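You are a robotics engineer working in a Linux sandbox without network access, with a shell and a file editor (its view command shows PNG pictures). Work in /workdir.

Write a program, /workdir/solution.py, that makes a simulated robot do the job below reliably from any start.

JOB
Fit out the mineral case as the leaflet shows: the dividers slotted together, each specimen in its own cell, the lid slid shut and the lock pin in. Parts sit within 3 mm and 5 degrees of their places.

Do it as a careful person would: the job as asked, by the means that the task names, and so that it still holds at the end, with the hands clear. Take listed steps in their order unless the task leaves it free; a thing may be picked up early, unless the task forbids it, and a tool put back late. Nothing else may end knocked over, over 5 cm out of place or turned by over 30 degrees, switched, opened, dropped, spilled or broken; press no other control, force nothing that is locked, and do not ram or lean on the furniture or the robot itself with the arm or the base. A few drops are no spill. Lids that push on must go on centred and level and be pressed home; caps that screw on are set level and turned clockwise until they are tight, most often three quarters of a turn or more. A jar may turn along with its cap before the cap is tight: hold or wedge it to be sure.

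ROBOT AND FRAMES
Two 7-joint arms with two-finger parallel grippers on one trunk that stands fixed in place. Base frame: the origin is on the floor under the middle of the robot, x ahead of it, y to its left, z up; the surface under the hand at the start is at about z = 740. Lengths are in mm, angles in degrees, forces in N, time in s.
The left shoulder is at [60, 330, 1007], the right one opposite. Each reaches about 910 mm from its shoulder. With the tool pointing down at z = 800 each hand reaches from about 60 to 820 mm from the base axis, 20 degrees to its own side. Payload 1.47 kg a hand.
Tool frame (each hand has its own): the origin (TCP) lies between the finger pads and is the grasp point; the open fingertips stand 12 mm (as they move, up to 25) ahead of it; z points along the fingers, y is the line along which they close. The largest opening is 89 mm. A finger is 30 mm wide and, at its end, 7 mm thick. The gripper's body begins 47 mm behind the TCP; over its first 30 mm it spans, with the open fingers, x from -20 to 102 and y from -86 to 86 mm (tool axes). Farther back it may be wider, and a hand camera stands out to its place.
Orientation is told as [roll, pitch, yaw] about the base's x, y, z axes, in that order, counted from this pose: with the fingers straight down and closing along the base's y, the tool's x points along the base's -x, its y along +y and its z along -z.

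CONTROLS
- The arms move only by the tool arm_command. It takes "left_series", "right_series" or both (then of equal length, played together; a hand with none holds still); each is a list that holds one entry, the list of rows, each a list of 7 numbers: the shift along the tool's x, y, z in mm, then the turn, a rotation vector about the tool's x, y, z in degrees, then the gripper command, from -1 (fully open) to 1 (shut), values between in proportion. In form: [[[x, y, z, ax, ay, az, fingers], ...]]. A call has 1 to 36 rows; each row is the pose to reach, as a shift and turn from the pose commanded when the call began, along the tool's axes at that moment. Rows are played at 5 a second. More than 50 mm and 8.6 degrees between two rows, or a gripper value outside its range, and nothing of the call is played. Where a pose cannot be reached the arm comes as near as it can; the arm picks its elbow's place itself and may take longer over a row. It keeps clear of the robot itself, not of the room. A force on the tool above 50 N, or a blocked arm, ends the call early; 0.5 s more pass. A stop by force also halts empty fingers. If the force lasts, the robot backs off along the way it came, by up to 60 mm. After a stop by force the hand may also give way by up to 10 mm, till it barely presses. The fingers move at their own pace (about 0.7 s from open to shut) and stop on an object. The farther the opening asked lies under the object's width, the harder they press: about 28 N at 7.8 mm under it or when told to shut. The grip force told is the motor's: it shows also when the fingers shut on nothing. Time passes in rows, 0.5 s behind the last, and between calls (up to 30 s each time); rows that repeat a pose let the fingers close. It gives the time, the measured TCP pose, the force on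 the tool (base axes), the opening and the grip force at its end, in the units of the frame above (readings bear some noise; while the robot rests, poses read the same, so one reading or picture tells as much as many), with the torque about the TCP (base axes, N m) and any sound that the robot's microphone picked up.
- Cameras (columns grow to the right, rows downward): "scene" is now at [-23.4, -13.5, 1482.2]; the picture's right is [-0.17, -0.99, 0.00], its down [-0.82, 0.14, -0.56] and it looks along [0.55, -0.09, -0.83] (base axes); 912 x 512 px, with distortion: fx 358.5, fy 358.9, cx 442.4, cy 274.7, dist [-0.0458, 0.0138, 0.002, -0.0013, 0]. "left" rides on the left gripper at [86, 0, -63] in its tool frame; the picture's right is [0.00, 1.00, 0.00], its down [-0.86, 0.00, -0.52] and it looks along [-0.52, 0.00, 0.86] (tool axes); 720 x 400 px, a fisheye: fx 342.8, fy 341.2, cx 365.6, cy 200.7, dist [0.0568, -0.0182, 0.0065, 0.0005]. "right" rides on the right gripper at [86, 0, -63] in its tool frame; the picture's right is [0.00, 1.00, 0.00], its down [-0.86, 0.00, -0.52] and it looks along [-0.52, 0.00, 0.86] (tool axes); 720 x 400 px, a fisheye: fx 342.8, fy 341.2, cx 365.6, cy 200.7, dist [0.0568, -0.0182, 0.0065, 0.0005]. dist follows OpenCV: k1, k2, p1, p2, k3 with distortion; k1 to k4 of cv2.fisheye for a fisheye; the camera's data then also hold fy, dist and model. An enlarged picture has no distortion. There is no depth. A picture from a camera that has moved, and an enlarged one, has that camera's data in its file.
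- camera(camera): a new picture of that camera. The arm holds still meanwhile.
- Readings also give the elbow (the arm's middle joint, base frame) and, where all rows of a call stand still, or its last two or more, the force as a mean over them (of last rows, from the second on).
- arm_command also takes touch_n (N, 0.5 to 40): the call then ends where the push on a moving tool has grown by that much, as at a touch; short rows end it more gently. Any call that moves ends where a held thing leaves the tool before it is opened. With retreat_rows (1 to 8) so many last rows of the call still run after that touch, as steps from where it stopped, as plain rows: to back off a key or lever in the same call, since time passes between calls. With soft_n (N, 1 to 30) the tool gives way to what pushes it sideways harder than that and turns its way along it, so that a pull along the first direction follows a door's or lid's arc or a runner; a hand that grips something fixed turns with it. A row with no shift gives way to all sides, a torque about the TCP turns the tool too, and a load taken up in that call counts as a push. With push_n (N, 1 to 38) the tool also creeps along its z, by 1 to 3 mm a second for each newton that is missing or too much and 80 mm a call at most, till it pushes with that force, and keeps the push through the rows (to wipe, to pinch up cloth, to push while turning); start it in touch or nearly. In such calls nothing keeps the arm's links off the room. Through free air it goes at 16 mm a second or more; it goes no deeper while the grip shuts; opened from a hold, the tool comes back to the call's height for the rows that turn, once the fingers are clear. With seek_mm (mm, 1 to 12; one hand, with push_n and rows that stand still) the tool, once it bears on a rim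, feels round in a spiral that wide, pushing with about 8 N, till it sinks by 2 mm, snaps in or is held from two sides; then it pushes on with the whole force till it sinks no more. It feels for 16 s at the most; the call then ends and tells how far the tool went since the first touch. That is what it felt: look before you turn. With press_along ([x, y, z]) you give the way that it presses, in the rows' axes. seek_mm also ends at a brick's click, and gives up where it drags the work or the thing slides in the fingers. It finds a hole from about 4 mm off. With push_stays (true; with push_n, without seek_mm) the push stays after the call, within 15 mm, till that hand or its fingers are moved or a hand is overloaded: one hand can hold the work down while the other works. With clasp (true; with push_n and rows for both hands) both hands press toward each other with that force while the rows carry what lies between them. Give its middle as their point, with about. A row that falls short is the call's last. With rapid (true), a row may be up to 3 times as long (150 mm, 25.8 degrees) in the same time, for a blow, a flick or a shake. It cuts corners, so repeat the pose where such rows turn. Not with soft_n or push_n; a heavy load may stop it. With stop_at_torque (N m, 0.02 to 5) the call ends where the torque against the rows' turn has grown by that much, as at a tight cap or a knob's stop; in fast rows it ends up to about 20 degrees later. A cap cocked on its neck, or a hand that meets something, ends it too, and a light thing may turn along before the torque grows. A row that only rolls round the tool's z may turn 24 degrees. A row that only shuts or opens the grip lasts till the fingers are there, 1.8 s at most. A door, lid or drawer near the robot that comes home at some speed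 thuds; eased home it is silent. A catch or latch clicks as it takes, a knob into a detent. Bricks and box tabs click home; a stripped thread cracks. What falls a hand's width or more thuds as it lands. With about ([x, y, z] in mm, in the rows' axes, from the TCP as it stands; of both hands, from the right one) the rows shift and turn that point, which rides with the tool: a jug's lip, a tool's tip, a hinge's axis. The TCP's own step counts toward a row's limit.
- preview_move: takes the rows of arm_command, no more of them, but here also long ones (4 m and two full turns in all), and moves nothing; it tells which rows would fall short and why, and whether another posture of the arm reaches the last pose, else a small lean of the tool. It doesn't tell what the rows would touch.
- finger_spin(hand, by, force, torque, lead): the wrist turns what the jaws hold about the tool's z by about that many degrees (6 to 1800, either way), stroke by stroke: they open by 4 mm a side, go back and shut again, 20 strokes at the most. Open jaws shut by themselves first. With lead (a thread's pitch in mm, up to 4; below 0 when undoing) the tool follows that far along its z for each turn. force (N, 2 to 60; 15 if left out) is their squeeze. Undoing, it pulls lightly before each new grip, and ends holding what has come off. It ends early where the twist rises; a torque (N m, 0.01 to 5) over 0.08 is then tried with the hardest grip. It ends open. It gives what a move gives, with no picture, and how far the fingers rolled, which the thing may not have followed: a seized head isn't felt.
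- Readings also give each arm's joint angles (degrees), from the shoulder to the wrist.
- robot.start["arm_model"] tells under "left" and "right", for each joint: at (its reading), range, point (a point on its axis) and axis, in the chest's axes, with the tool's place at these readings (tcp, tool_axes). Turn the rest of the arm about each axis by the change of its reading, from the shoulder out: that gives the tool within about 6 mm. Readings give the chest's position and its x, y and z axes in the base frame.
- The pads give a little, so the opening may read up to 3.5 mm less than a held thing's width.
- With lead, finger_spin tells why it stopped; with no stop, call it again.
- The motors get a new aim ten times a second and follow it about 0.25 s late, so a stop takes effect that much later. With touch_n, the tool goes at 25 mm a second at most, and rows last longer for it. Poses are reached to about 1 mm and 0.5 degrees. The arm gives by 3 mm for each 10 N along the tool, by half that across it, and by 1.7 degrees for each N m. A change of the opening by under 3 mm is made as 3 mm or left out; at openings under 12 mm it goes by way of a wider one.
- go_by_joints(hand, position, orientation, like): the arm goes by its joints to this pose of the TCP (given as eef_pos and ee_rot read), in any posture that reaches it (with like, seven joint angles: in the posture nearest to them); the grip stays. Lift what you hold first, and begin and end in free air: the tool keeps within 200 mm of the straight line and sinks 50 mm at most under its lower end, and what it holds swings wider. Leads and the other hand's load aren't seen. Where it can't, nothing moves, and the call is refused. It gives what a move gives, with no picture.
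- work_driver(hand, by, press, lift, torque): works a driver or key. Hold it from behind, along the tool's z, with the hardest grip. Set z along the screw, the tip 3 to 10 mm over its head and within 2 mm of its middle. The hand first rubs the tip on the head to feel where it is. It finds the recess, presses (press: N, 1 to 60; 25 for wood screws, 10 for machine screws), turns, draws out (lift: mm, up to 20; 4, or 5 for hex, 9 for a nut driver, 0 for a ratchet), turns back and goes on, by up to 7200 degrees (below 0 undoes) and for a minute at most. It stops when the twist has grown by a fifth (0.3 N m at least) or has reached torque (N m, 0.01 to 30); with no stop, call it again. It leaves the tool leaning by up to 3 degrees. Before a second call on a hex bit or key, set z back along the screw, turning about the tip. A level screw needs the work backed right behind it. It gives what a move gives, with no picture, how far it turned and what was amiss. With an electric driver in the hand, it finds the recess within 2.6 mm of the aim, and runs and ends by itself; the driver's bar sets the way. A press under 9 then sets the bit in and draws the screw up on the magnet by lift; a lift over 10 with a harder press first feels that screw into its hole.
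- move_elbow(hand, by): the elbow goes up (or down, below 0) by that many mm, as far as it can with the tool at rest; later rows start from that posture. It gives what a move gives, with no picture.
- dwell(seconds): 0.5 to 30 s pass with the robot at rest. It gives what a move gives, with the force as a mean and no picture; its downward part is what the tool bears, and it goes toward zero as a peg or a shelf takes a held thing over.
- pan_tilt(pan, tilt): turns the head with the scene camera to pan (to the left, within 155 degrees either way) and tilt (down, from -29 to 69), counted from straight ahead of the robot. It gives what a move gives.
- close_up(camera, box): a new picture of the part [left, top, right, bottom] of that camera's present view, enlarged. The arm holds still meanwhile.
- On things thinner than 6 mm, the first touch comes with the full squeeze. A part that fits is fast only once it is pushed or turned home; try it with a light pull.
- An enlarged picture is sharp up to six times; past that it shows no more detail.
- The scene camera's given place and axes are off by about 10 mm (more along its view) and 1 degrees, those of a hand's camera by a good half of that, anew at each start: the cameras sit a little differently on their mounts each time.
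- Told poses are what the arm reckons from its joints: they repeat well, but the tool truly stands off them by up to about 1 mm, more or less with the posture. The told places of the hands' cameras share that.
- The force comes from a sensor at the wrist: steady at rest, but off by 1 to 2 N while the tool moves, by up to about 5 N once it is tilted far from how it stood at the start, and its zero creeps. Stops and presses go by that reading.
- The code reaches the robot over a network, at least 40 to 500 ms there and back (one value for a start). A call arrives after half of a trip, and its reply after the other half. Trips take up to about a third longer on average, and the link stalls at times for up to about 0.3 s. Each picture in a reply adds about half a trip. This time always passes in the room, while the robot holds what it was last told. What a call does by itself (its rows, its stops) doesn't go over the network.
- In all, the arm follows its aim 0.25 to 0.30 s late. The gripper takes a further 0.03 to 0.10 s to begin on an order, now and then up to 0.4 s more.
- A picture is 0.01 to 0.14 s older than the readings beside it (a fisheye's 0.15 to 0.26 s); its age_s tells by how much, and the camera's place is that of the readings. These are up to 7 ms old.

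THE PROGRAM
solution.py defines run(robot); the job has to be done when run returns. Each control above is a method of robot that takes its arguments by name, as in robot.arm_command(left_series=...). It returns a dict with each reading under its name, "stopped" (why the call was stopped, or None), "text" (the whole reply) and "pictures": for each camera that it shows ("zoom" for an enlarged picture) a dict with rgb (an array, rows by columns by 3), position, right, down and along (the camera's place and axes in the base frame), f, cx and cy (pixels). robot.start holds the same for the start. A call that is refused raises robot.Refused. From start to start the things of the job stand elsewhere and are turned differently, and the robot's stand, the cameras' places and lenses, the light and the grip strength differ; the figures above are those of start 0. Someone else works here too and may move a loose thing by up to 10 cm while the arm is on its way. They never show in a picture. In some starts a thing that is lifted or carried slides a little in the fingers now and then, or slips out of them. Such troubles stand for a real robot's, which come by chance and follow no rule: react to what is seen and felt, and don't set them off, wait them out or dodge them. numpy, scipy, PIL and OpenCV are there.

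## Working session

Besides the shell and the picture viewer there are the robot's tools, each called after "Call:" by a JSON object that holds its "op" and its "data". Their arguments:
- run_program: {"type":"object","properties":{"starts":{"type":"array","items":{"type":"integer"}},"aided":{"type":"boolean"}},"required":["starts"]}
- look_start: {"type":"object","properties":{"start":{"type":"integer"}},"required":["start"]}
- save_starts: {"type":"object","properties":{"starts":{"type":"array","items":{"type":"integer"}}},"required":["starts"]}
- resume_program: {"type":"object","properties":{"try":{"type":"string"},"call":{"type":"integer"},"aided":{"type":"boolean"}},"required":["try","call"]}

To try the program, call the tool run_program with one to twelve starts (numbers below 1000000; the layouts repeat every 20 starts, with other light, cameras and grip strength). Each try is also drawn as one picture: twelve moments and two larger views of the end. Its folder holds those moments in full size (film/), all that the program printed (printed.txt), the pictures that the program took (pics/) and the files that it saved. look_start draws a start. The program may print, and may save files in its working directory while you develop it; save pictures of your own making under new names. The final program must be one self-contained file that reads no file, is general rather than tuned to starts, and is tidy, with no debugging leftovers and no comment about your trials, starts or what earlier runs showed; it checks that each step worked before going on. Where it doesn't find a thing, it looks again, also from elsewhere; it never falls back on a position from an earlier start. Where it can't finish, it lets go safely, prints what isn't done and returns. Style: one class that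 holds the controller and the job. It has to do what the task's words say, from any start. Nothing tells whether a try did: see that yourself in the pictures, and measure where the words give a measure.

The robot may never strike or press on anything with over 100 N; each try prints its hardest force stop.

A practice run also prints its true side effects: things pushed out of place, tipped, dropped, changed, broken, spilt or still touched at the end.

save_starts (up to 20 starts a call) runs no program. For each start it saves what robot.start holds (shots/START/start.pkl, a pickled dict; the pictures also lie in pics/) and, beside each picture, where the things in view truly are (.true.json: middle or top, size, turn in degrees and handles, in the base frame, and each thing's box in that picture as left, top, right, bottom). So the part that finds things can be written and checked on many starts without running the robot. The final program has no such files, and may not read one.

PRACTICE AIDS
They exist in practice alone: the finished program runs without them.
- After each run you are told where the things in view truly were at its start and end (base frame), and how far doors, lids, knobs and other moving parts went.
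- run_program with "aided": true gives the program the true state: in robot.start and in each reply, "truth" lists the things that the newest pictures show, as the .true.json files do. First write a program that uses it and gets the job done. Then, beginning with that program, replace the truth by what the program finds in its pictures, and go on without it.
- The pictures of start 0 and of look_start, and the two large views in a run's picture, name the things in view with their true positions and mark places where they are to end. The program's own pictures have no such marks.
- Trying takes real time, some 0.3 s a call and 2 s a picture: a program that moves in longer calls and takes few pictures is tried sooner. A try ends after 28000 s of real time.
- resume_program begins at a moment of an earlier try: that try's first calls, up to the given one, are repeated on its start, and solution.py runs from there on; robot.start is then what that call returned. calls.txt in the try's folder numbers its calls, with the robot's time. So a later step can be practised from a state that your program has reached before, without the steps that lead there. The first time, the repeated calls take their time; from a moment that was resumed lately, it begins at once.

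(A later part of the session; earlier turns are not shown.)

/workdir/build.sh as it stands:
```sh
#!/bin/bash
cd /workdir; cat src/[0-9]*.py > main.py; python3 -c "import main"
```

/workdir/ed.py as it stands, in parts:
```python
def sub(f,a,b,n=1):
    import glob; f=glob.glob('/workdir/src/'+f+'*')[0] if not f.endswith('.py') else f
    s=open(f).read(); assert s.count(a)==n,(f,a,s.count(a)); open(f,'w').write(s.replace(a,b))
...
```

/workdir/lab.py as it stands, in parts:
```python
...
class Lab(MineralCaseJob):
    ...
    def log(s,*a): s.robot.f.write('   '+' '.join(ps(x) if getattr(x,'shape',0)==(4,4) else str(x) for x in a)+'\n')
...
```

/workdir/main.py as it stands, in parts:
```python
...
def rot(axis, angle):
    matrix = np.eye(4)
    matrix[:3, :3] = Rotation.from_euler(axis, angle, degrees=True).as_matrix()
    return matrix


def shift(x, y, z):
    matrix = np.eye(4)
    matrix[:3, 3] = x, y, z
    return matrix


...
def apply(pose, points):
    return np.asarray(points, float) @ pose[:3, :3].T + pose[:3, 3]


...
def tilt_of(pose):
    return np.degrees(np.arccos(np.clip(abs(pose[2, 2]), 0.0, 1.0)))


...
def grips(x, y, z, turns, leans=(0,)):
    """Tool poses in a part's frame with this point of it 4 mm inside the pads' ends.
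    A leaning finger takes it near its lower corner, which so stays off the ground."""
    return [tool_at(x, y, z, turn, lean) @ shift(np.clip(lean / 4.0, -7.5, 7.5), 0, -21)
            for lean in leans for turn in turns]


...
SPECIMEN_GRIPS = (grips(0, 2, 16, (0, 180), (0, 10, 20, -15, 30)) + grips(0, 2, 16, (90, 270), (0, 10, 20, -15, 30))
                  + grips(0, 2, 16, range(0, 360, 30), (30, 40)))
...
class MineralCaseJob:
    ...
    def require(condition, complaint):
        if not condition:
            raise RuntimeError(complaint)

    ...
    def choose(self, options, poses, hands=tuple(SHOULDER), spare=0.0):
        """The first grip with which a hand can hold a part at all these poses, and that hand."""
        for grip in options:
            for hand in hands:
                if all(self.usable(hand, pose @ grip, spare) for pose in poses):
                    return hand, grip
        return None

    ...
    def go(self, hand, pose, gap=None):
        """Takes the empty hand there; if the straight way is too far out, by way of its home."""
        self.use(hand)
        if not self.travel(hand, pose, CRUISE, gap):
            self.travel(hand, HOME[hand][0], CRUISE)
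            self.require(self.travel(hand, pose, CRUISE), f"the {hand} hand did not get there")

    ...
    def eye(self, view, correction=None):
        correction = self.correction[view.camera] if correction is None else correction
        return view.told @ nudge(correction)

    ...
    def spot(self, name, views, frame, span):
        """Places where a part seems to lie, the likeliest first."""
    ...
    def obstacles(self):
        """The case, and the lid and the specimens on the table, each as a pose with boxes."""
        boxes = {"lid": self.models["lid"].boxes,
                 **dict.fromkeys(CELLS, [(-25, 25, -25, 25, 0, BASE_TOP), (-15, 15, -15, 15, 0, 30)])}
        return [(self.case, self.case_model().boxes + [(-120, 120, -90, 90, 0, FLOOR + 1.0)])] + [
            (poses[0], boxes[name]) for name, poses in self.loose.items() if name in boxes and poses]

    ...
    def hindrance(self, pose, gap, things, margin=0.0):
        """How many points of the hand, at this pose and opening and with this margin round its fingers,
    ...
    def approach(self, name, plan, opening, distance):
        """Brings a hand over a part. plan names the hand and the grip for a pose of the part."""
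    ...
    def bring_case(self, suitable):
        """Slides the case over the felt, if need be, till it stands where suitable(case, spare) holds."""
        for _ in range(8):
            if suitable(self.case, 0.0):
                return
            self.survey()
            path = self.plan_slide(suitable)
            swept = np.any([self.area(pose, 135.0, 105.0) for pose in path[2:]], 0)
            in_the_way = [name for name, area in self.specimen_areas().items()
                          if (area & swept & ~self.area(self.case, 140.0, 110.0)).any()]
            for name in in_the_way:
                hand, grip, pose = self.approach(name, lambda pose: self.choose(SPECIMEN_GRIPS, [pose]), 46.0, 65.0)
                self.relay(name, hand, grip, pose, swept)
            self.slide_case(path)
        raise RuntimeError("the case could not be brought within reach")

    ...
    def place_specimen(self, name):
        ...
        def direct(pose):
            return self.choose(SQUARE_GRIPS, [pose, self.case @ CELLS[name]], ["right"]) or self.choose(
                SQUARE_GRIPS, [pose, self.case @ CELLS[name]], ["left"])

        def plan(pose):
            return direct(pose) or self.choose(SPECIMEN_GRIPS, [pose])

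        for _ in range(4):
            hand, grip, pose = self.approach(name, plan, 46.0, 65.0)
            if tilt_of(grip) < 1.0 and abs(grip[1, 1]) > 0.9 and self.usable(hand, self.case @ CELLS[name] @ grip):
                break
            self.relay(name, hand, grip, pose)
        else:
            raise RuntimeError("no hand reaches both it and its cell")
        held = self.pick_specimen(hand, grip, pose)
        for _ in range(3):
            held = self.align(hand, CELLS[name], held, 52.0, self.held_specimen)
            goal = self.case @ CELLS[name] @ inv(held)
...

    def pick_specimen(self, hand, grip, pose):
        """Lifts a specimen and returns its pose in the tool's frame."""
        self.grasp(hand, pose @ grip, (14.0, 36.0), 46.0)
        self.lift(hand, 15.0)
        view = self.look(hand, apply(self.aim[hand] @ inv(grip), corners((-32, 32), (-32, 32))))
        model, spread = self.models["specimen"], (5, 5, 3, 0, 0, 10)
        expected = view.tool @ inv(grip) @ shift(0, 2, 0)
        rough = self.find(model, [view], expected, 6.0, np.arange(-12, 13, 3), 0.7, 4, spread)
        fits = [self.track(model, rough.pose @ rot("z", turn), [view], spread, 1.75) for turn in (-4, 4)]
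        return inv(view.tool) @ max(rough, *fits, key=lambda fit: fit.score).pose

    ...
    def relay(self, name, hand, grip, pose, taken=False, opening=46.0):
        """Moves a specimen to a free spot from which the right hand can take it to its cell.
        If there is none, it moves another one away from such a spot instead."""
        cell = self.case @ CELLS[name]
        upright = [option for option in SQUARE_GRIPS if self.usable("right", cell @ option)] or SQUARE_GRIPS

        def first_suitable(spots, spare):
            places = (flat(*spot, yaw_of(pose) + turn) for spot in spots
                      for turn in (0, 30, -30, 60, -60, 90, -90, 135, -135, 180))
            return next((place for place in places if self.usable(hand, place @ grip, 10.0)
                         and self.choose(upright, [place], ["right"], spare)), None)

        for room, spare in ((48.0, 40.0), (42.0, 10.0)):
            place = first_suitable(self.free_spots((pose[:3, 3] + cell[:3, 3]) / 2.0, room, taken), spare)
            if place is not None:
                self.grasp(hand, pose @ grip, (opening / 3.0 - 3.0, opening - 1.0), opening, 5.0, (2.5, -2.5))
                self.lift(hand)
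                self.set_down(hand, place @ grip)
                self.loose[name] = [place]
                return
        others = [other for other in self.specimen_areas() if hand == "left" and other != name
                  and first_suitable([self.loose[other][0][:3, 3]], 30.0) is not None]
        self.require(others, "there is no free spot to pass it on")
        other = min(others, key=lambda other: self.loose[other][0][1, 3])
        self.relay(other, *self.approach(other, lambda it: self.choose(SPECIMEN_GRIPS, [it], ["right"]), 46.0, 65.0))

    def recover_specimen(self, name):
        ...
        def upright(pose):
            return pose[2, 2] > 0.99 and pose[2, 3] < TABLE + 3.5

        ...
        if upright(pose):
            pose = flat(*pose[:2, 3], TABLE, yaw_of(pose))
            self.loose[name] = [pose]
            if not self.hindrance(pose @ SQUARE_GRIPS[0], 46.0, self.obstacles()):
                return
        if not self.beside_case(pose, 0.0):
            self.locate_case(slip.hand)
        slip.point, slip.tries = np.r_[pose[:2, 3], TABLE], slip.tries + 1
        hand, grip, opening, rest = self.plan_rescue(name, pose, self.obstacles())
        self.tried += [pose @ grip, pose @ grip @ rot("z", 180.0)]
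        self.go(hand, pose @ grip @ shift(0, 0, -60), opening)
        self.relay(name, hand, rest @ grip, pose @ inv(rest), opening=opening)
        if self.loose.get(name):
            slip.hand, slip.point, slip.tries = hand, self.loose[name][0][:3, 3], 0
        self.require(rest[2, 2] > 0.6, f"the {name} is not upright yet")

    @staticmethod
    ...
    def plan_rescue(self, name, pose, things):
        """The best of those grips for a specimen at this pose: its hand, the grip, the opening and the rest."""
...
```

```bash
cd /workdir; cat lab.py drop.py dev.py ed.py
```

```text
import sys,time,pickle,traceback,os,copy; sys.path.insert(0,'/workdir')
import main
from main import *
np.set_printoptions(suppress=True,precision=2,linewidth=200)
def ps(P): return 'None' if P is None else '(%.1f %.1f %.1f | yaw %.2f tilt %.1f)'%(*P[:3,3],yaw_of(P),tilt_of(P))
STATE=('correction','active','load','occupied','to_cards','case','loose','seated','filled','lid_on','pin_in','grip','slips','sought','rack','bumps')
class Tap:
    def __init__(s,robot): s.r=robot; s.n=0; s.f=open('log.txt','w',buffering=1); s.start=robot.start; s.Refused=robot.Refused; s.truth=robot.start.get('truth')
    def __getattr__(s,name):
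        def call(**kw):
            s.n+=1; arg=' '.join('%s=%s'%(k.replace('_series',''),len(v[0]) if k.endswith('series') else (np.round(v,1).tolist() if isinstance(v,(list,float)) else v)) for k,v in kw.items() if k not in('orientation','like'))
            try: r=getattr(s.r,name)(**kw)
            except s.Refused as e: s.f.write(f'#{s.n} {name} {arg} REFUSED {e}\n'); raise
            s.truth=r.get('truth',s.truth)
            h=kw.get('hand') or ('left' if 'left_series' in kw else 'right' if 'right_series' in kw else s.job.active or 'right')
            if name=='dwell': pass
            elif name in('camera','close_up'): s.f.write(f'#{s.n} {name} {kw["camera"]}\n')
            elif h+'_eef_pos' in r:
                ex=[x for x in r['text'].split('\n') if not x.startswith(('left_','right_','chest','head','clock','stopped','right joints','left joints'))]
                s.f.write(f"#{s.n} t{r['clock']} {name.replace('arm_command','')} {arg} -> {r[h+'_eef_pos']} {r[h+'_ee_rot']} F{r[h+'_force']} {'T'+str(r[h+'_torque']) if norm(r[h+'_force'])>2 else ''} gap {r[h+'_finger_gap']} q{np.round(r[h+'_joint angles']).astype(int).tolist()} {'STOP '+r['stopped'] if r['stopped'] else ''} {'EX '+str(ex) if ex else ''}\n")
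            else: s.f.write(f"#{s.n} {name} {r['text'][:400]}\n")
            return r
        return call
class Lab(MineralCaseJob):
    def __init__(s,robot):
        if not robot.start.get('pictures',{}).keys()>={'scene','left','right'}: robot.start['pictures']={}
        super().__init__(Tap(robot)); s.robot.job=s; s.depth=0; s.skip=None; s.t0=time.time()
    def resume(s,run,call):
        st=pickle.load(open(f'/workdir/runs/{run}/state{call}.pkl','rb')); s.skip=st.pop('step'); vars(s).update(st); s.seated=len(s.seated) if isinstance(s.seated,list) else s.seated; return s
    def log(s,*a): s.robot.f.write('   '+' '.join(ps(x) if getattr(x,'shape',0)==(4,4) else str(x) for x in a)+'\n')
    def view_of(s,camera,picture):
        v=super().view_of(camera,picture); v.n=s.robot.n; return v
    def look(s,*a,**k):
        v=super().look(*a,**k)
        d={k:x for k,x in vars(v).items() if k not in('rgb','tone')}; d['jpg']=cv2.imencode('.jpg',v.rgb.astype(np.uint8)[...,::-1],[1,95,cv2.IMWRITE_JPEG_SAMPLING_FACTOR,cv2.IMWRITE_JPEG_SAMPLING_FACTOR_444])[1]
        d['state']={k:getattr(s,k) for k in('correction','case','seated','filled','lid_on','loose')}; d['truth']=s.robot.truth; d['by']=sys._getframe(1).f_code.co_name; d['step']=getattr(s,'step',None)
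        with open('views.pkl','ab') as f: pickle.dump(d,f)
        return v
    def true(s,name): return [a for a in s.robot.truth or [] if name in a['name']]
    def fitlog(s,f,what,model,pose,a,k):
        by=sys._getframe(2).f_code.co_name; s.depth+=1
        try: r=f(*a,**k)
        finally: s.depth-=1
        if not s.depth and by not in('spot_specimens','<genexpr>','calibrate','measure') and not (by=='<listcomp>' and sys._getframe(3).f_code.co_name=='held_specimen') and by!='<listcomp>' and by not in('held_specimen','held_lid','held_divider'): s.log(what,by,ps(r.pose),'moved',step_of(inv(pose)@r.pose).round(1),'score %.2f/%d'%(r.score,r.seen))
        return r
    def track(s,model,pose,*a,**k): return s.fitlog(super().track,'track',model,pose,(model,pose,*a),k)
    def find(s,model,views,frame,*a,**k): return s.fitlog(super().find,'find',model,frame,(model,views,frame,*a),k)
    def sight_case(s,*a): r=super().sight_case(*a); s.log('sight',r.pose,'%.2f'%r.score); return r
    def align(s,h,seat,held,*a): r=super().align(h,seat,held,*a); s.log('held moved',step_of(inv(held)@r).round(1)); return r
    def strays(s,*a):
        s.depth+=1
        try: r=super().strays(*a)
        finally: s.depth-=1
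        s.log('ROAM',a[3].round(),' '.join('%.2f/%d %s %s;'%(f.score,f.seen,f.pose[:3,3].round(),Rotation.from_matrix(f.pose[:3,:3]).as_euler('xyz',degrees=True).round()) for f in r[:3])); return r
    def mineral_side(s,*a): r=super().mineral_side(*a); s.log('SIDE',r,'up' if r[2,2]>0 else 'DOWN'); return r
    def relay(s,n,h,g,p,*a,**k): s.log('relay',n,h,p@g,k); return super().relay(n,h,g,p,*a,**k)
    def plan_rescue(s,n,p,t):
        r=h,g,o,rest=super().plan_rescue(n,p,t); s.log('PLAN',describe(s,p,t,r)); return r
    def held_lid(s,v,p): r=super().held_lid(v,p); s.log('held lid',step_of(inv(p)@r).round(1)); return r
    def feel(s,*a,**k): r=super().feel(*a,**k); s.log('feel',sys._getframe(1).f_code.co_name,'left %.1f'%r); return r
    def adjust_camera(s,c,*a): r=super().adjust_camera(c,*a); s.log('camera',c,s.correction[c],r); return r
    def survey(s): super().survey(); s.log('SURVEY',s.case,{k:[p[:2,3].round().tolist() for p in v[:1]] for k,v in s.loose.items()})
    def require(s,c,msg):
        if not c: s.log('TROUBLE',msg)
        super().require(c,msg)
    def attempt(s,step,*a):
        s.step=(step.__name__,a)
        if s.skip and s.skip!=s.step: return True
        s.skip=None
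        s.log('=====',step.__name__,a,'after call',s.robot.n,'real %.0f'%(time.time()-s.t0))
        pickle.dump({**{k:getattr(s,k) for k in STATE+('lens','aim')},'step':s.step},open(f'state{s.robot.n}.pkl','wb'))
        return super().attempt(step,*a)
    def run(s):
        try: super().run()
        except Exception: s.log(traceback.format_exc()); print(traceback.format_exc()[-400:]); return
        s.step=('end',()); s.look('scene',apply(s.case,1.2*CASE_OUTLINE)); c=s.true('case')
        if c:
            C=flat(*c[0]['centre'][:2],TABLE,c[0]['yaw']); out=[]
            for a in s.robot.truth[1:]:
                n=a['name'].split()[0]; p=apply(inv(C),a['centre'])
                if n in CELLS: out.append('%s %s %d'%(n[:3],(p-CELLS[n][:3,3]).round().astype(int).tolist(),wrap(a['yaw']-c[0]['yaw'])))
                else: out.append('%s %s'%(n[0],p.round().astype(int).tolist()))
            s.log('END','; '.join(out))
def describe(j,p,t,r):
    h,g,o,rest=r
    return '%s open %.0f at %s z%s y%s tip %.0f tilt %.0f hind %s in case %s'%(h,o,apply(g,(0,0,21)).round(),g[:3,2].round(1),g[:3,1].round(1),np.degrees(np.arccos(rest[2,2])),tilt_of(p@g),[int(j.hindrance(p@g,o,t,m)) for m in(-2.5,-1.2,0.2,1.5)],ps(inv(j.case)@p))
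def load_views(run):
    V={}
    with open(run+'/views.pkl','rb') as f:
        while True:
            try: d=pickle.load(f)
            except EOFError: break
            V[d['n']]=Lazy(**d)
    return V
class Lazy(SimpleNamespace):
    def __getattr__(v,k):
        if k=='screens': v.screens=[(v.tool,MineralCaseJob.finger_boxes(MineralCaseJob,v.gap))] if v.tool is not None else []; return v.screens
        if k not in('rgb','tone'): raise AttributeError(k)
        v.rgb=cv2.imdecode(v.jpg,1)[...,::-1].astype(np.float32); v.tone=cv2.GaussianBlur(np.sqrt(v.rgb+4.0),(0,0),0.9); return getattr(v,k)
from lab import *
class Drop(Lab):
    """opens the fingers part way through a carry"""
    drop_at=None
    def carry(s,hand,pose,*a):
        if s.armed(hand): s.drop_at=s.rng.uniform(*s.window)
        return super().carry(hand,pose,*a)
    def armed(s,hand): return False
    window=(0,1)
    def play(s,hand,poses,gap=None,**o):
        if s.drop_at is None: return super().play(hand,poses,gap,**o)
        k=int(s.drop_at*len(poses)) if s.drop_at<1 else int(s.drop_at); s.drop_at=None
        k=min(k,len(poses)-1); batch=(poses+[poses[-1]]*5)[:k+5][:36]; org=inv(s.aim[hand]); f=1-2*(s.gap(hand)+12)/FULL_GAP
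        rows=[[*map(float,step_of(org@p)),1.0 if i<k else f] for i,p in enumerate(batch)]
        s.log('DROP at row',k,'of',len(poses),batch[k]); s.dropped=batch[k]
        s.robot.arm_command(**{hand+'_series':[rows]})
        s.reading=s.robot.arm_command(**{hand+'_series':[[[0,0,0,0,0,0,1.0]]*4]}); s.reading['stopped']='the held thing left the tool'; s.aim[hand]=s.told_pose(hand); return False
class Collect(Drop):
    def __init__(s,robot,mode):
        super().__init__(robot); s.rng=np.random.default_rng(int(robot.start['right_eef_pos'][0]*10)); s.mode=mode; s.want=False
    def armed(s,hand): w=s.want and s.load is not None; s.want=False; return w
    def attempt(s,step,*a):
        n=step.__name__
        if s.mode=='div' and n not in('prepare','seat_divider'): return False
        p={'seat_divider':0.8 if s.mode=='div' else 0,'place_specimen':0.75,'slide_lid':1,'lock_lid':0}.get(n,0)
        if s.rng.uniform()>=p: return super().attempt(step,*a)
        s.step=(n,a); s.want=True; s.dropped=None; s.log('===== drop',n,a,s.robot.n)
        try: step(*a)
        except RuntimeError as e:
            hand=s.active; s.let_go()
            if s.dropped is not None: s.views_round(s.slips[s.sought])
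            if n=='place_specimen': s.loose.pop(a[0],None)
        return n!='slide_lid'
class Rescue(Drop):
    """drops each part once with probability p and lets the job recover"""
    def __init__(s,robot,p,last=None,window=(0,1)):
        super().__init__(robot); s.rng=np.random.default_rng(int(robot.start['right_eef_pos'][0]*10)+1); s.p=p; s.want=False; s.last=last; s.window=window; s.over=False
    def armed(s,hand):
        w=s.want and s.load is not None
        if w: s.want=False
        return w
    def attempt(s,step,*a):
        n=step.__name__
        if s.over and n!=s.last: return False
        s.over=n==s.last
        s.want=s.rng.uniform()<s.p.get(n,0); return super().attempt(step,*a)
class Once(Drop):
    """drops at the given rows, one for each step that follows; stops after n steps"""
    def __init__(s,robot,rows,n): super().__init__(robot); s.rng=np.random.default_rng(0); s.rows=list(rows); s.left=n; s.want=False
    def armed(s,hand):
        w=s.want and s.load is not None
        if w: s.want=False
        return w
    def attempt(s,step,*a):
        if not (s.skip and s.skip!=(step.__name__,a)):
            if s.left==0: return False
            s.left-=1; r=s.rows.pop(0) if s.rows else None; s.want=r is not None; s.window=(r,r)
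        return super().attempt(step,*a)
class Mid(Once):
    """resumes just after a loss"""
    def lost(s,hand,name,origin): s.pending=(hand,name,origin); return s
    def _fire(s):
        p=vars(s).pop('pending',None)
        if p:
            s.active,s.sought=p[:2]; s.load=SimpleNamespace(origin=tool_at(*p[2]),opening=46.0); s.grip[p[0]]=0.0; s.aim={h:s.told_pose(h) for h in SHOULDER}
            raise RuntimeError('lost')
    def bring_case(s,*a): s._fire(); return super().bring_case(*a)
class Again(Drop):
    """drops n times in each of the named steps"""
    def __init__(s,robot,counts,window=(0.15,0.95),seed=0): super().__init__(robot); s.rng=np.random.default_rng(seed); s.counts=dict(counts); s.window=window; s.fresh=None
    def armed(s,hand):
        n=s.step[0]
        if s.load is None or s.counts.get(n,0)<=0 or s.rng.uniform()<0.3: return False
        s.counts[n]-=1; return True
    def leaning_lid(s,*a):
        s.depth+=1; t=time.time()
        try: r=super().leaning_lid(*a)
        finally: s.depth-=1
        s.log('LEAN',r.pose,'%.2f/%d %.0fs'%(r.score,r.seen,time.time()-t)); return r
Mid.lock_lid=lambda s: (s._fire(), MineralCaseJob.lock_lid(s))[1]
Mid.lock_lid.__name__='lock_lid'
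def which(robot,cands):
    """the (run, call) whose clock matches"""
    def clock(run,call): return float(open(f'/workdir/runs/{run}/calls.txt').read().split('\n')[call-1].split()[1])
    return min(cands,key=lambda c:abs(clock(*c[:2])-robot.start['clock']))
def after_drop(robot,cands,n=1):
    """cands: (run, call that ended the loss)"""
    import re,ast
    run,call=which(robot,cands); L=open(f'/workdir/runs/{run}/log.txt').read().split('\n'); i=next(k for k,l in enumerate(L) if l.startswith(f'#{call} '))
    m=next(m for l in L[i::-1] if (m:=re.search(r"===== place_specimen \('(\w+)',\) after call (\d+)",l))); hand='left' if ' left=' in L[i] else 'right'
    k=next(k for k in range(i,0,-1) if 'feel grasp' in L[k]); p,r=map(ast.literal_eval,re.search(r'-> (\[.*?\]) (\[.*?\])',L[k-1]).groups())
    return Mid(robot,[],n).resume(run,int(m.group(2))).lost(hand,m.group(1),(*p,r[2]))
import numpy as np, cv2, pickle, json
from scipy.spatial.transform import Rotation as Rot
R0=np.diag([-1.,1,-1])
def Rz(a): return Rot.from_euler('z',a,degrees=True).as_matrix()
def Ry(a): return Rot.from_euler('y',a,degrees=True).as_matrix()
def Rx(a): return Rot.from_euler('x',a,degrees=True).as_matrix()
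def T(p,R=np.eye(3)):
    M=np.eye(4);M[:3,:3]=R;M[:3,3]=p;return M
def down(p,yaw,tilt=0): return T(p,Rz(yaw)@R0@Ry(tilt))
inv=np.linalg.inv
def tf(M,P): return np.asarray(P,float)@M[:3,:3].T+M[:3,3]
class Dev:
    def __init__(s,robot):
        s.r=robot; s.last=robot.start; s.cmd={h:s.pose(h) for h in('left','right')}; s.g={'left':-1,'right':-1}; s.shots=[]
    def pose(s,h):
        return T(s.last[h+'_eef_pos'],Rot.from_euler('xyz',s.last[h+'_ee_rot'],degrees=True).as_matrix()@R0)
    def st(s,h,tag=''):
        l=s.last; print(tag,l['clock'],l[h+'_eef_pos'],l[h+'_ee_rot'],'F',l[h+'_force'],'T',l[h+'_torque'],'gap',l[h+'_finger_gap'],l[h+'_gripper_force'],'q',l[h+'_joint angles'],l['stopped'],[x for x in l['text'].split('\n') if not x.startswith(('left_','right_','chest','head','clock','right joints','left joints'))])
    def rows(s,h,poses,g=None,**kw):
        if g is not None: s.g[h]=g
        A=inv(s.cmd[h]); rows=[]
        for P in poses:
            D=A@P; rows.append([*map(float,D[:3,3]),*map(float,Rot.from_matrix(D[:3,:3]).as_rotvec(degrees=True)),float(s.g[h])])
        s.last=s.r.arm_command(**{h+'_series':[rows]},**kw)
        s.cmd[h]=poses[-1] if not s.last['stopped'] else s.pose(h)
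        return s.last
    def go(s,h,P,g=None,step=30,ang=7,hold=1,**kw):
        A=s.cmd[h]; rv=Rot.from_matrix(P[:3,:3]@A[:3,:3].T).as_rotvec()
        n=int(max(1,np.ceil(np.linalg.norm(P[:3,3]-A[:3,3])/step),np.ceil(np.degrees(np.linalg.norm(rv))/ang)))
        L=[T(A[:3,3]+(P[:3,3]-A[:3,3])*k/n,Rot.from_rotvec(rv*k/n).as_matrix()@A[:3,:3]) for k in range(1,n+1)]+[P]*hold
        for i in range(0,len(L),24):
            s.rows(h,L[i:i+24],g,**kw)
            if s.last['stopped']: break
        return s.last
    def joints(s,h,P,like=None):
        e=Rot.from_matrix(P[:3,:3]@R0.T).as_euler('xyz',degrees=True)
        kw={} if like is None else {'like':[float(v) for v in like]}
        s.last=s.r.go_by_joints(hand=h,position=[float(v) for v in P[:3,3]],orientation=[float(v) for v in e],**kw)
        s.cmd[h]=s.pose(h)
    def shot(s,h,box=None,tag=''):
        r=s.r.camera(camera=h) if box is None else s.r.close_up(camera=h,box=[float(b) for b in box])
        p=dict(r['pictures'][h if box is None else 'zoom']); p['tag']=tag; p['cam']=h
        if h!='scene': p['tool']=s.pose(h); p['gap']=s.last[h+'_finger_gap']; p['q']=s.last[h+'_joint angles']
        p['truth']=r.get('truth')
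        s.shots.append(p); return p
    def save(s,name='shots.pkl'): pickle.dump(s.shots,open(name,'wb'))

def camT(p):
    R=np.array([p['right'],p['down'],p['along']],float).T
    U,_,V=np.linalg.svd(R); return T(p['position'],U@V)
def dT(v): return T(v[:3],Rot.from_rotvec(v[3:6],degrees=True).as_matrix())
def projc(p,Q):
    Q=np.asarray(Q,float); z=Q[...,2]; m=p.get('model'); f=p['f']; fy=p.get('fy',f)
    if m=='fisheye':
        r=np.hypot(Q[...,0],Q[...,1])+1e-12; th=np.arctan2(r,z); k=p['dist']; t2=th*th
        s=th*(1+t2*(k[0]+t2*(k[1]+t2*(k[2]+t2*k[3]))))/r; x,y=Q[...,0]*s,Q[...,1]*s
    else:
        x,y=Q[...,0]/z,Q[...,1]/z
        if m:
            k1,k2,p1,p2,k3=p['dist']; r2=x*x+y*y; s=1+r2*(k1+r2*(k2+r2*k3))
            x,y=x*s+2*p1*x*y+p2*(r2+2*x*x),y*s+p1*(r2+2*y*y)+2*p2*x*y
    return np.stack([x*f+p['cx'],y*fy+p['cy']],-1)
def proj(p,P): return projc(p,tf(inv(p['T']),P))
def raysc(p,uv):
    uv=np.asarray(uv,float).reshape(-1,1,2); K=np.array([[p['f'],0,p['cx']],[0,p.get('fy',p['f']),p['cy']],[0,0,1]]); m=p.get('model')
    if m=='fisheye': xy=cv2.fisheye.undistortPoints(uv,K,np.array(p['dist']))
    else: xy=cv2.undistortPoints(uv,K,np.array(p['dist']) if m else None)
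    d=np.c_[xy.reshape(-1,2),np.ones(len(uv))]; return d/np.linalg.norm(d,axis=1)[:,None]
def onplane(p,uv,z):
    d=raysc(p,uv)@p['T'][:3,:3].T; o=p['T'][:3,3]; return o+d*((z-o[2])/d[:,2])[:,None]
def tri(obs):
    A=np.zeros((3,3));b=np.zeros(3)
    for p,uv in obs:
        d=p['T'][:3,:3]@raysc(p,uv)[0]; M=np.eye(3)-np.outer(d,d); A+=M; b+=M@p['T'][:3,3]
    X=np.linalg.solve(A,b); return X,[round(float(np.linalg.norm(proj(p,X)-uv)),1) for p,uv in obs]
def ortho(p,M,x0,x1,y0,y1,res):
    X,Y=np.meshgrid(np.arange(x0,x1,res),np.arange(y1,y0,-res))
    uv=proj(p,tf(M,np.stack([X,Y,0*X],-1))).astype(np.float32)
    return cv2.remap(p['rgb'],uv[...,0],uv[...,1],cv2.INTER_LINEAR)
def load(run,he={}):
    S=pickle.load(open(run+'/shots.pkl','rb'))
    for p in S: p['T']=camT(p)@dT(np.array(he.get(p['cam'],np.zeros(6))))
    return S

MOUNT=T([86,0,-63],Rot.from_euler('xyz',[-31.1,0,90],degrees=True).as_matrix())
def viewpose(tgt,yaw,tilt,dist):
    P=down([0,0,0],yaw,tilt); C=P@MOUNT; P[:3,3]=np.array(tgt)-C[:3,2]*dist-C[:3,3]; return P
def zoom(d,h,X,half,tag=''):
    p=dict(d.r.start['pictures'][h]); p['T']=d.pose(h)@MOUNT; u=proj(p,np.array(X,float))
    u=np.clip(u,half,np.array([720,400])-half)
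    return d.shot(h,[u[0]-half,u[1]-half,u[0]+half,u[1]+half],tag)
def sub(f,a,b,n=1):
    import glob; f=glob.glob('/workdir/src/'+f+'*')[0] if not f.endswith('.py') else f
    s=open(f).read(); assert s.count(a)==n,(f,a,s.count(a)); open(f,'w').write(s.replace(a,b))
def between(f,a,b,new):
    import glob; f=glob.glob('/workdir/src/'+f+'*')[0]
    s=open(f).read(); i=s.index(a); j=s.index(b,i+1) if b else len(s); open(f,'w').write(s[:i]+new+s[j:])
```

```bash
cd /workdir; cat > /tmp/mv.py <<'E'
import glob,re,ast,numpy as np
for f in sorted(glob.glob('/workdir/runs/*/log.txt')):
    prev=None; step=None; ev=[]
    L=open(f).read().split('\n')
    if any('DROP' in l for l in L): continue
    for l in L:
        if '=====' in l: step=l.split('=====')[1].split('after')[0].strip(); ev=[]
        if 'relay' in l or 'left the tool' in l or 'set_down' in l: ev.append('x')
        if 'SURVEY' in l:
            d=ast.literal_eval(l[l.index('{'):])
            if prev and not ev:
                for k,v in d.items():
                    if v and prev.get(k) and k not in('long','short') and (k in step or (k=='pin' and 'lock' in step)):
                        m=np.linalg.norm(np.subtract(v[0],prev[k][0]))
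                        if 15<m<115: print(f.split('/')[3],step,k,prev[k][0],v[0],round(m))
            prev=d
E
python3 /tmp/mv.py | tail -50; cat u1.py | head -30; ls runs | tr '\n' ' ' | cut -c1-3000
```

```text
019_start3 place_specimen ('quartz',) quartz [553.0, 30.0] [598.0, 55.0] 51
020_start13 place_specimen ('garnet',) garnet [818.0, -37.0] [835.0, -24.0] 21
021_start26 place_specimen ('calcite',) calcite [521.0, 13.0] [556.0, 84.0] 79
021_start31 place_specimen ('obsidian',) obsidian [445.0, 162.0] [405.0, 195.0] 52
021_start34 place_specimen ('garnet',) garnet [637.0, -12.0] [562.0, -29.0] 77
021_start35 place_specimen ('malachite',) malachite [615.0, 367.0] [604.0, 417.0] 51
022_start22 place_specimen ('amazonite',) amazonite [786.0, -131.0] [797.0, -33.0] 99
022_start37 place_specimen ('garnet',) garnet [447.0, 6.0] [363.0, -38.0] 95
022_start38 place_specimen ('pyrite',) pyrite [624.0, 303.0] [697.0, 308.0] 73
031_start43 place_specimen ('calcite',) calcite [442.0, 3.0] [407.0, -48.0] 62
031_start48 place_specimen ('malachite',) malachite [670.0, 235.0] [614.0, 193.0] 70
031_start51 place_specimen ('malachite',) malachite [361.0, 191.0] [330.0, 148.0] 53
041_start60 place_specimen ('malachite',) malachite [561.0, 361.0] [616.0, 333.0] 62
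041_start62 place_specimen ('malachite',) malachite [595.0, 85.0] [556.0, 24.0] 72
041_start63 slide_lid () lid [565.0, -532.0] [520.0, -575.0] 62
041_start64 place_specimen ('amethyst',) amethyst [534.0, 219.0] [553.0, 144.0] 77
from lab import *
import pickle
def job(v):
    st=pickle.load(open('shots/5/start.pkl','rb')); j=MineralCaseJob(SimpleNamespace(start=st)); vars(j).update(copy.deepcopy(v.state)); return j
def solid(v): v.rgb; v.screens; return v
if __name__=='__main__':
    V=load_views('runs/034_start39'); vs=[solid(V[n]) for n in range(83,89)]; j=job(vs[0])
    for p,y in (((380,-130),60),((340,-200),40)):
        t=time.time(); f=j.leaning_lid(vs,flat(*p,TABLE,y),220.0); print(ps(f.pose),f.score,f.seen,time.time()-t)
    V=load_views('runs/035_start40')
    for n in V:
        v=V[n]
        if v.by=='inspect' and 195<n<300:
            j=job(v); pose=flat(*(v.tool@shift(0,0,96))[:2,3],TABLE,0); f=j.find(j.models['pin on its head'],[v],pose,35.0,(0,),1.0,spread=(10,10,0,0,0,0)); print(n,ps(f.pose),'%.2f'%f.score,f.seen)
002_start1 003_start3 004_start5 005_start5 006_start12 006_start15 006_start5 007_start5 008_start5 009_start5 010_start5 011_start5 012_start5 013_start5 014_start5 015_start5 016_start0 016_start1 016_start2 016_start3 016_start4 016_start5 016_start6 016_start7 016_start8 016_start9 017_start10 017_start11 017_start12 017_start13 017_start14 017_start15 017_start16 017_start17 017_start18 017_start19 018_start3 018_start8 019_start3 019_start8 020_start0 020_start1 020_start10 020_start13 020_start3 020_start5 021_start22 021_start24 021_start26 021_start27 021_start29 021_start30 021_start31 021_start32 021_start33 021_start34 021_start35 021_start36 022_start22 022_start27 022_start29 022_start30 022_start36 022_start37 022_start38 022_start39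 023_start1 023_start12 023_start19 023_start3 023_start5 023_start8 024_start38 024_start39 025_start5 025_start8 026_start17 026_start2 026_start6 026_start9 027_start13 027_start2 027_start5 027_start8 028_start1 028_start14 028_start39 029_start39 030_start39 031_start39 031_start40 031_start43 031_start48 031_start51 031_start55 032_start48 033_start48 034_start39 035_start40 036_start51 037_start51 038_start51 039_start40 040_start13 040_start23 040_start28 040_start5 041_start60 041_start61 041_start62 041_start63 041_start64 041_start65 041_start66 041_start67 041_start68 041_start69 042_start67 042_start70 042_start71 042_start72 042_start73 042_start74 042_start75 042_start76 042_start77 042_start78 042_start79 043_start72 044_start100 044_start102 044_start106 044_start109 044_start110 044_start116 044_start119 044_start23 045_start80 045_start81 046_start0 047_start23 048_start106 049_start102 050_start116 051_start109 052_start119 053_start106 054_start109 055_start101 055_start103 055_start104 055_start105 055_start107 055_start108 056_start101 056_start103 056_start104 056_start107 056_start111 057_start82 057_start83 057_start84 057_start85 057_start86 057_start87 
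```

```bash
cd /workdir; cat > /tmp/e.py <<'E'
from ed import *
sub('80','''            hand, grip, pose = self.approach(name, plan, 46.0, 65.0)
            if tilt_of''','''            hand, grip, pose = self.reach_specimen(name, plan)
            if tilt_of''')
sub('80','''    def pick_specimen(self, hand, grip, pose):''','''    def reach_specimen(self, name, plan):
        """Like approach, but a specimen that lies too close to something for the grip is first moved away."""
        hand, grip, pose = self.approach(name, plan, 46.0, 65.0)
        if not self.hindrance(pose @ grip, 46.0, self.obstacles() + self.bumps, -1.0):
            return hand, grip, pose
        self.rescue(name, pose)
        return self.approach(name, plan, 46.0, 65.0)

    def pick_specimen(self, hand, grip, pose):''')
sub('80','''self.relay(other, *self.approach(other, lambda it: self.choose(SPECIMEN_GRIPS, [it], ["right"]), 46.0, 65.0))''',
 '''self.relay(other, *self.reach_specimen(other, lambda it: self.choose(SPECIMEN_GRIPS, [it], ["right"])))''')
sub('70','''                hand, grip, pose = self.approach(name, lambda pose: self.choose(SPECIMEN_GRIPS, [pose]), 46.0, 65.0)
                self.relay(name, hand, grip, pose, swept)
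''','''                self.relay(name, *self.reach_specimen(name, lambda pose: self.choose(SPECIMEN_GRIPS, [pose])), swept)
''')
sub('80','''        hand, grip, opening, rest = self.plan_rescue(name, pose, self.obstacles())
        self.tried += [pose @ grip, pose @ grip @ rot("z", 180.0)]
        self.go(hand, pose @ grip @ shift(0, 0, -60), opening)
        self.relay(name, hand, rest @ grip, pose @ inv(rest), opening=opening)
        if self.loose.get(name):
            slip.hand, slip.point, slip.tries = hand, self.loose[name][0][:3, 3], 0
        self.require(rest[2, 2] > 0.6, f"the {name} is not upright yet")
''','''        righted = self.rescue(name, pose)
        if self.loose.get(name):
            slip.hand, slip.point, slip.tries = self.active, self.loose[name][0][:3, 3], 0
        self.require(righted, f"the {name} is not upright yet")

    def rescue(self, name, pose):
        """Moves a specimen from an awkward pose to a free spot. Tells whether it is left upright."""
        hand, grip, opening, rest = self.plan_rescue(name, pose, self.obstacles())
        self.tried += [pose @ grip, pose @ grip @ rot("z", 180.0)]
        self.go(hand, pose @ grip @ shift(0, 0, -60), opening)
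        self.relay(name, hand, rest @ grip, pose @ inv(rest), opening=opening)
        return rest[2, 2] > 0.6
''')
E
PYTHONPATH=. python3 /tmp/e.py; ./build.sh; python3 - <<'E'
from main import *
def tipped(side, angle):
    hinge = side @ shift(-23.5, 0, 2)
    return hinge @ rot("y", -angle) @ inv(hinge)
for askew in (0,15,-15):
  for lean in (0,40):
    grip = shift(19.5, 0, 3) @ rot("xz", (90 + askew, 90)) @ grips(0, 0, 0, (0,), (lean,))[0]
    print(askew,lean,[ (round(tilt_of(tipped(np.eye(4),a)@grip)), round(apply(tipped(np.eye(4),a),(19.5,0,3))[2])) for a in (45,50+askew,50-askew)])
E
sed -n '/def roam/,$p' src/50_fit.py; cat w14.py w15.py
```

```text
0 0 [(45, 33), (40, 36), (40, 36)]
0 40 [(57, 33), (54, 36), (54, 36)]
15 0 [(60, 33), (40, 41), (70, 27)]
15 40 [(67, 33), (54, 41), (75, 27)]
-15 0 [(30, 33), (40, 27), (10, 41)]
-15 40 [(48, 33), (54, 27), (41, 41)]
    def roam(self, model, views, tints, centre):
        """Rough poses of a plate that may lie tilted, at any height, near this point. Random poses climb to
        where the views agree on its edges, and their tints, pictures from 0 to 1, show its colour inside them."""
        cell, rng = 2.0, self.random
        origin, across = np.subtract(centre, (220.0, 220.0, 0.0)), np.arange(0.0, 440.0, cell)
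        layers = [self.lattice(shift(*origin), across, across, z) for z in np.arange(0.0, 84.0, cell)]
        edges = np.array([self.edge_field(views, layer, cell, None) for layer in layers])
        samples = np.array([[self.sample(view, layer, tint) for layer in layers] for view, tint in zip(views, tints)])
        colour = samples.prod(2).sum(0) / np.maximum(samples[:, :, 1].sum(0), 1.0)
        colour[:, self.map_at(self.to_cards, layers[0]) < 5.0] = -1.0
        chosen = np.linspace(0, len(model.points) - 1, 36).astype(int)
        points, along = model.points[chosen], model.along[chosen]

        def score(states, edges, colour):
            turns = Rotation.from_euler("xyz", states[:, 3:], degrees=True).as_matrix()
            at, inside = ((turns @ spots.T + (states[:, :3] - origin)[..., None]) / cell
                          for spots in (points, 0.87 * points[::2]))
            ways = turns @ along.T
            field, tint = (volume[tuple(np.clip(np.rint(spots[:, 2 - k]).astype(int), 0, volume.shape[k] - 1)
                                        for k in range(3))]
                           for volume, spots in ((edges, at), (colour, inside)))
            return (0.45 * tint.mean(1) - (field * (ways[:, 0] - 1j * ways[:, 1]) ** 2).real.mean(1)
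                    + 0.2 * np.minimum(at[:, 2].min(1) + 1.0, 0.0))

        count, degrees = 400000, np.minimum(np.degrees(1.0 / points.max(0)[[1, 0, 0]]), 6.0)
        states = np.c_[centre + rng.uniform((-160, -160, -2), (160, 160, 60), (count, 3)),
                       rng.normal(0.0, (70.0, 12.0), (count, 2)), rng.uniform(0.0, 360.0, count)]
        for blur, keep, steps in ((2.0, 12000, 12), (1.0, 3000, 30), (0.3, 800, 60)):
            volumes = [ndimage.gaussian_filter(volume, (0, blur, blur)) for volume in (edges, colour)]
            scores = np.concatenate([score(part, *volumes) for part in np.array_split(states, 40)])
            states, scores = self.best_apart(states, scores, keep)
            for _ in range(steps):
                step = rng.normal(0.0, 0.6 + 1.7 * blur, states.shape) * (rng.random(states.shape) < 0.45)
                way = rng.choice((1.0, 6.0), len(states)) * step[:, 0] + 1j * step[:, 1]
                way *= np.exp(1j * np.radians(states[:, 5]))
                trial = states + np.c_[way.real, way.imag, 1.5 * step[:, 2], step[:, 3:] * degrees]
                trial_scores = score(trial, *volumes)
                better = trial_scores > scores
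                states[better], scores[better] = trial[better], trial_scores[better]
        return [shift(*state[:3]) @ rot("xyz", state[3:]) for state in self.best_apart(states, 0.3 * scores, 80)[0]]

    def polish(self, model, views, tints, poses, things):
        """Fits of a plate from these rough poses, the best first and no two in one place. A fit counts
        less if little of it is seen, if it lacks the plate's colour, or if it overlaps known things."""
        size = model.points.max(0)

        def fitted(pose):
            fit = self.track(model, pose, views, (10, 10, 10, 15, 10, 10), 2.5)
            ring, core = (apply(fit.pose, scale * model.points[None]) for scale in (0.87, 0.5))
            tint = np.hstack([tint[shown] for tint, shown in map(self.sample, views, [ring] * len(views), tints)])
            fit.score *= (min(1.0, fit.seen / 1.5 / len(model.points)) * min(1.0, tint.sum() / (0.6 * len(tint) + 1.0))
                          * (1.0 - self.covered(core[0], things).mean()))
            return fit

        def apart(fits):
            kept = []
            for fit in sorted(fits, key=lambda fit: -fit.score):
                offsets = (abs(apply(inv(other.pose), fit.pose[:3, 3])) for other in kept)
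                if all(x > size[0] or np.hypot(y, z) > size[1] for x, y, z in offsets):
                    kept.append(fit)
            return kept

        fits = apart(map(fitted, poses))
        slides = [shift(x, 0, 0) for x in np.arange(-48.0, 49.0, 4.0)] if size[0] > 4.0 * size[1] else []
        hinges = [shift(*edge) @ rot(axis, np.degrees(rise / 2.0 / norm(edge))) @ shift(*-edge)
                  for axis, way in (("y", (1, 0, 0)), ("x", (0, 1, 0))) for edge in (size * way, -size * way)
                  for rise in (-20, -10, 10, 20)]
        for more in (slides + hinges, hinges, []):
            jolts = map(nudge, self.random.normal(0.0, (1.5, 1.5, 2.0, *(150.0 / size[[1, 0]]), 1.0), (12, 6)))
            fits = apart(fits + [fitted(fit.pose @ jolt) for jolt in [*jolts, *more] for fit in fits[:5]])
        return fits

    @staticmethod
    def best_apart(states, scores, count):
        """So many of the best states, and their scores; the more of them share a place, the less they count."""
        places = np.round(states[:, :2] / 25.0) @ (1000.0, 1.0)
        order = np.lexsort((-scores, places))
        rank = np.arange(len(order)) - np.searchsorted(places[order], places[order])
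        kept = order[np.argsort(0.15 * np.log1p(rank) - scores[order])[:count]]
        return states[kept], scores[kept]

    def adjust_camera(self, camera, model, pose, sightings, pose_spread, camera_spread):
        """Corrects a camera's mount and focal length, and the model's pose, so that all views agree.
        A sighting is a view with the model's fit to that view alone."""
        values = np.r_[np.zeros(6), self.correction[camera]]
        matches = [self.match_edges(view, model, fit.pose, 0.8) for view, fit in sightings]
        found = np.concatenate([match.found for match in matches])
        for tolerance in (8.0, 2.0, 0.6, 0.3, 0.3):
            values = self.solve(
                lambda trial: np.concatenate([self.misses(match, pose @ nudge(trial), trial[6:]) for match in matches]),
                values, np.r_[pose_spread, camera_spread], found, tolerance)
        self.correction[camera] = values[6:]
        return pose @ nudge(values)

from u1 import *
from mon import mon
AP={0:(68,52),1:(-84,-38),2:(-82,-42),4:(-45,-5),5:(-3,-55),6:(-3,-55),7:(72,50),8:(-62,3),9:(-40,48),10:(-40,48),12:(31,0)}
def cases():
    C=pickle.load(open('unfound.pkl','rb'))
    for k in AP:
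        c=C[k]; vs=[solid(Lazy(**v)) for v in c['views']]; j=job(vs[0]); j.loose[c['name']]=[]; j.to_cards=np.full((len(MAP_Y),len(MAP_X)),500.0); j.occupied=j.to_cards<0
        for v in vs: v.screens=v.screens[:1]+j.obstacles()
        yield k,c,j,vs
def tints_of(vs,shade=SHADES['white']):
    sh=[shade(v.tone)-np.median(shade(v.tone)) for v in vs]; return [np.clip(2*i/np.percentile(i,99),0,1) for i in sh]
def draw(j,v,P,model):
    px=j.project(v,apply(P,model.points)); c=j.project(v,P[None,:3,3])[0]; r=45*v.focal[0]/norm((P-j.eye(v))[:3,3]); s=60/r
    im=cv2.warpAffine((255*(v.rgb/255)**0.7).astype(np.uint8),np.array([[s,0,60-s*c[0]],[0,s,60-s*c[1]]]),(120,120))
    for p in ((px-c)*s+60).astype(int)[::2]: cv2.circle(im,tuple(map(int,p)),0,(0,255,255),-1)
    return im
if __name__=='__main__':
    T={}; ims=[[],[],[],[]]
    for k,c,j,vs in cases():
        model=j.plate_model(); rng=j.random; tints=tints_of(vs); things=j.obstacles()
        def fitted(P):
            f=j.track(model,P,vs,(10,10,10,15,10,10),2.5); ring,core=(apply(f.pose,s*model.points[None]) for s in(0.87,0.5))
            t=np.hstack([t[s] for t,s in map(j.sample,vs,[ring]*4,tints)]); f.parts=np.array([f.score,min(1,f.seen/1.5/len(model.points)),min(1,t.sum()/(0.6*len(t)+1)),1-j.covered(core[0],things).mean()]); f.score=f.parts[:3].prod(); return f
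        F=[fitted(j.case@shift(*(AP[k]+rng.normal(0,6,2)),rng.uniform(20,50))@rot('xyz',(rng.uniform(20,100),rng.normal(0,20),rng.uniform(0,360)))) for _ in range(350)]
        for _ in range(4):
            F=sorted(F,key=lambda f:-f.score)[:8]; F+=[fitted(f.pose@nudge(rng.normal(0,(3,3,3,8,8,8)))) for f in F for _ in range(7)]
        f=max(F,key=lambda f:f.score); T[k]=f.pose; print(k,f.parts,ps(inv(j.case)@f.pose),np.degrees(np.arcsin(f.pose[2,:2])).round(),flush=True)
        for r,v in zip(ims,vs): r.append(draw(j,v,f.pose,model))
    pickle.dump(T,open('unfound_true.pkl','wb')); mon(sum(ims,[]),len(AP))
from w14 import *
import inspect,textwrap
T=pickle.load(open('unfound_true.pkl','rb')); T[9]=T[10]
def variant(*subs):
    src=textwrap.dedent(inspect.getsource(MineralCaseJob.roam))
    for a,b in subs: assert a in src,a; src=src.replace(a,b)
    src=src.replace('    return [shift(*state[:3])','    self.dbg=(score,volumes,states,scores)\n    return [shift(*state[:3])'); g=dict(vars(main)); exec(src,g); return g['roam']
def dist(P,Q):
    a,b=(apply(X,corners((-23.5,23.5),(-23.5,23.5))) for X in(P,Q)); return norm(a[:,None]-b,axis=-1).min(1).mean()
def test(f,tint=tints_of,ks=AP):
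    for k,c,j,vs in cases():
        if k not in ks: continue
        t=time.time(); P=f(j,j.plate_model(),vs,tint(vs),c['point']); score,vol,st,sc=j.dbg
        s0=np.r_[T[k][:3,3],Rotation.from_matrix(T[k][:3,:3]).as_euler('xyz',degrees=True)]; tr=score(s0+j.random.normal(0,1,(300,6)),*vol).max()
        near=norm(st[:,:2]-s0[:2],axis=1)<25; d=[dist(p,T[k]) for p in P]
        print(k,'true %.2f near best %.2f top %.2f med %.2f | closest %.1f rank %d  %.0fs'%(tr,sc[near].max(initial=0),sc.max(),np.median(sc),min(d),np.argmin(d),time.time()-t),flush=True)
def chroma(vs):
    out=[]
    for v in vs:
        w=SHADES['white'](v.tone); t=v.tone/np.median(v.tone[w>np.percentile(w,98.5)],0)
        out.append((np.clip(2.0-(t.max(-1)-t.min(-1))/t.max(-1)/0.075,0,1)*np.clip((t.min(-1)-0.5)/0.12,0,1)).astype(np.float32))
    return out
if __name__=='__main__':
    if sys.argv[1]=='0': test(variant())
    else:
        ims=[]
        for k,c,j,vs in cases():
            if k in(0,1,5,8,12): ims+=[np.hstack([cv2.resize(x,(220,140),interpolation=cv2.INTER_AREA) for x in(vs[0].rgb,255*tints_of(vs)[0][...,None].repeat(3,2),255*chroma(vs)[0][...,None].repeat(3,2))]).astype(np.uint8)]
        mon(ims,2); test(variant(),chroma)
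```

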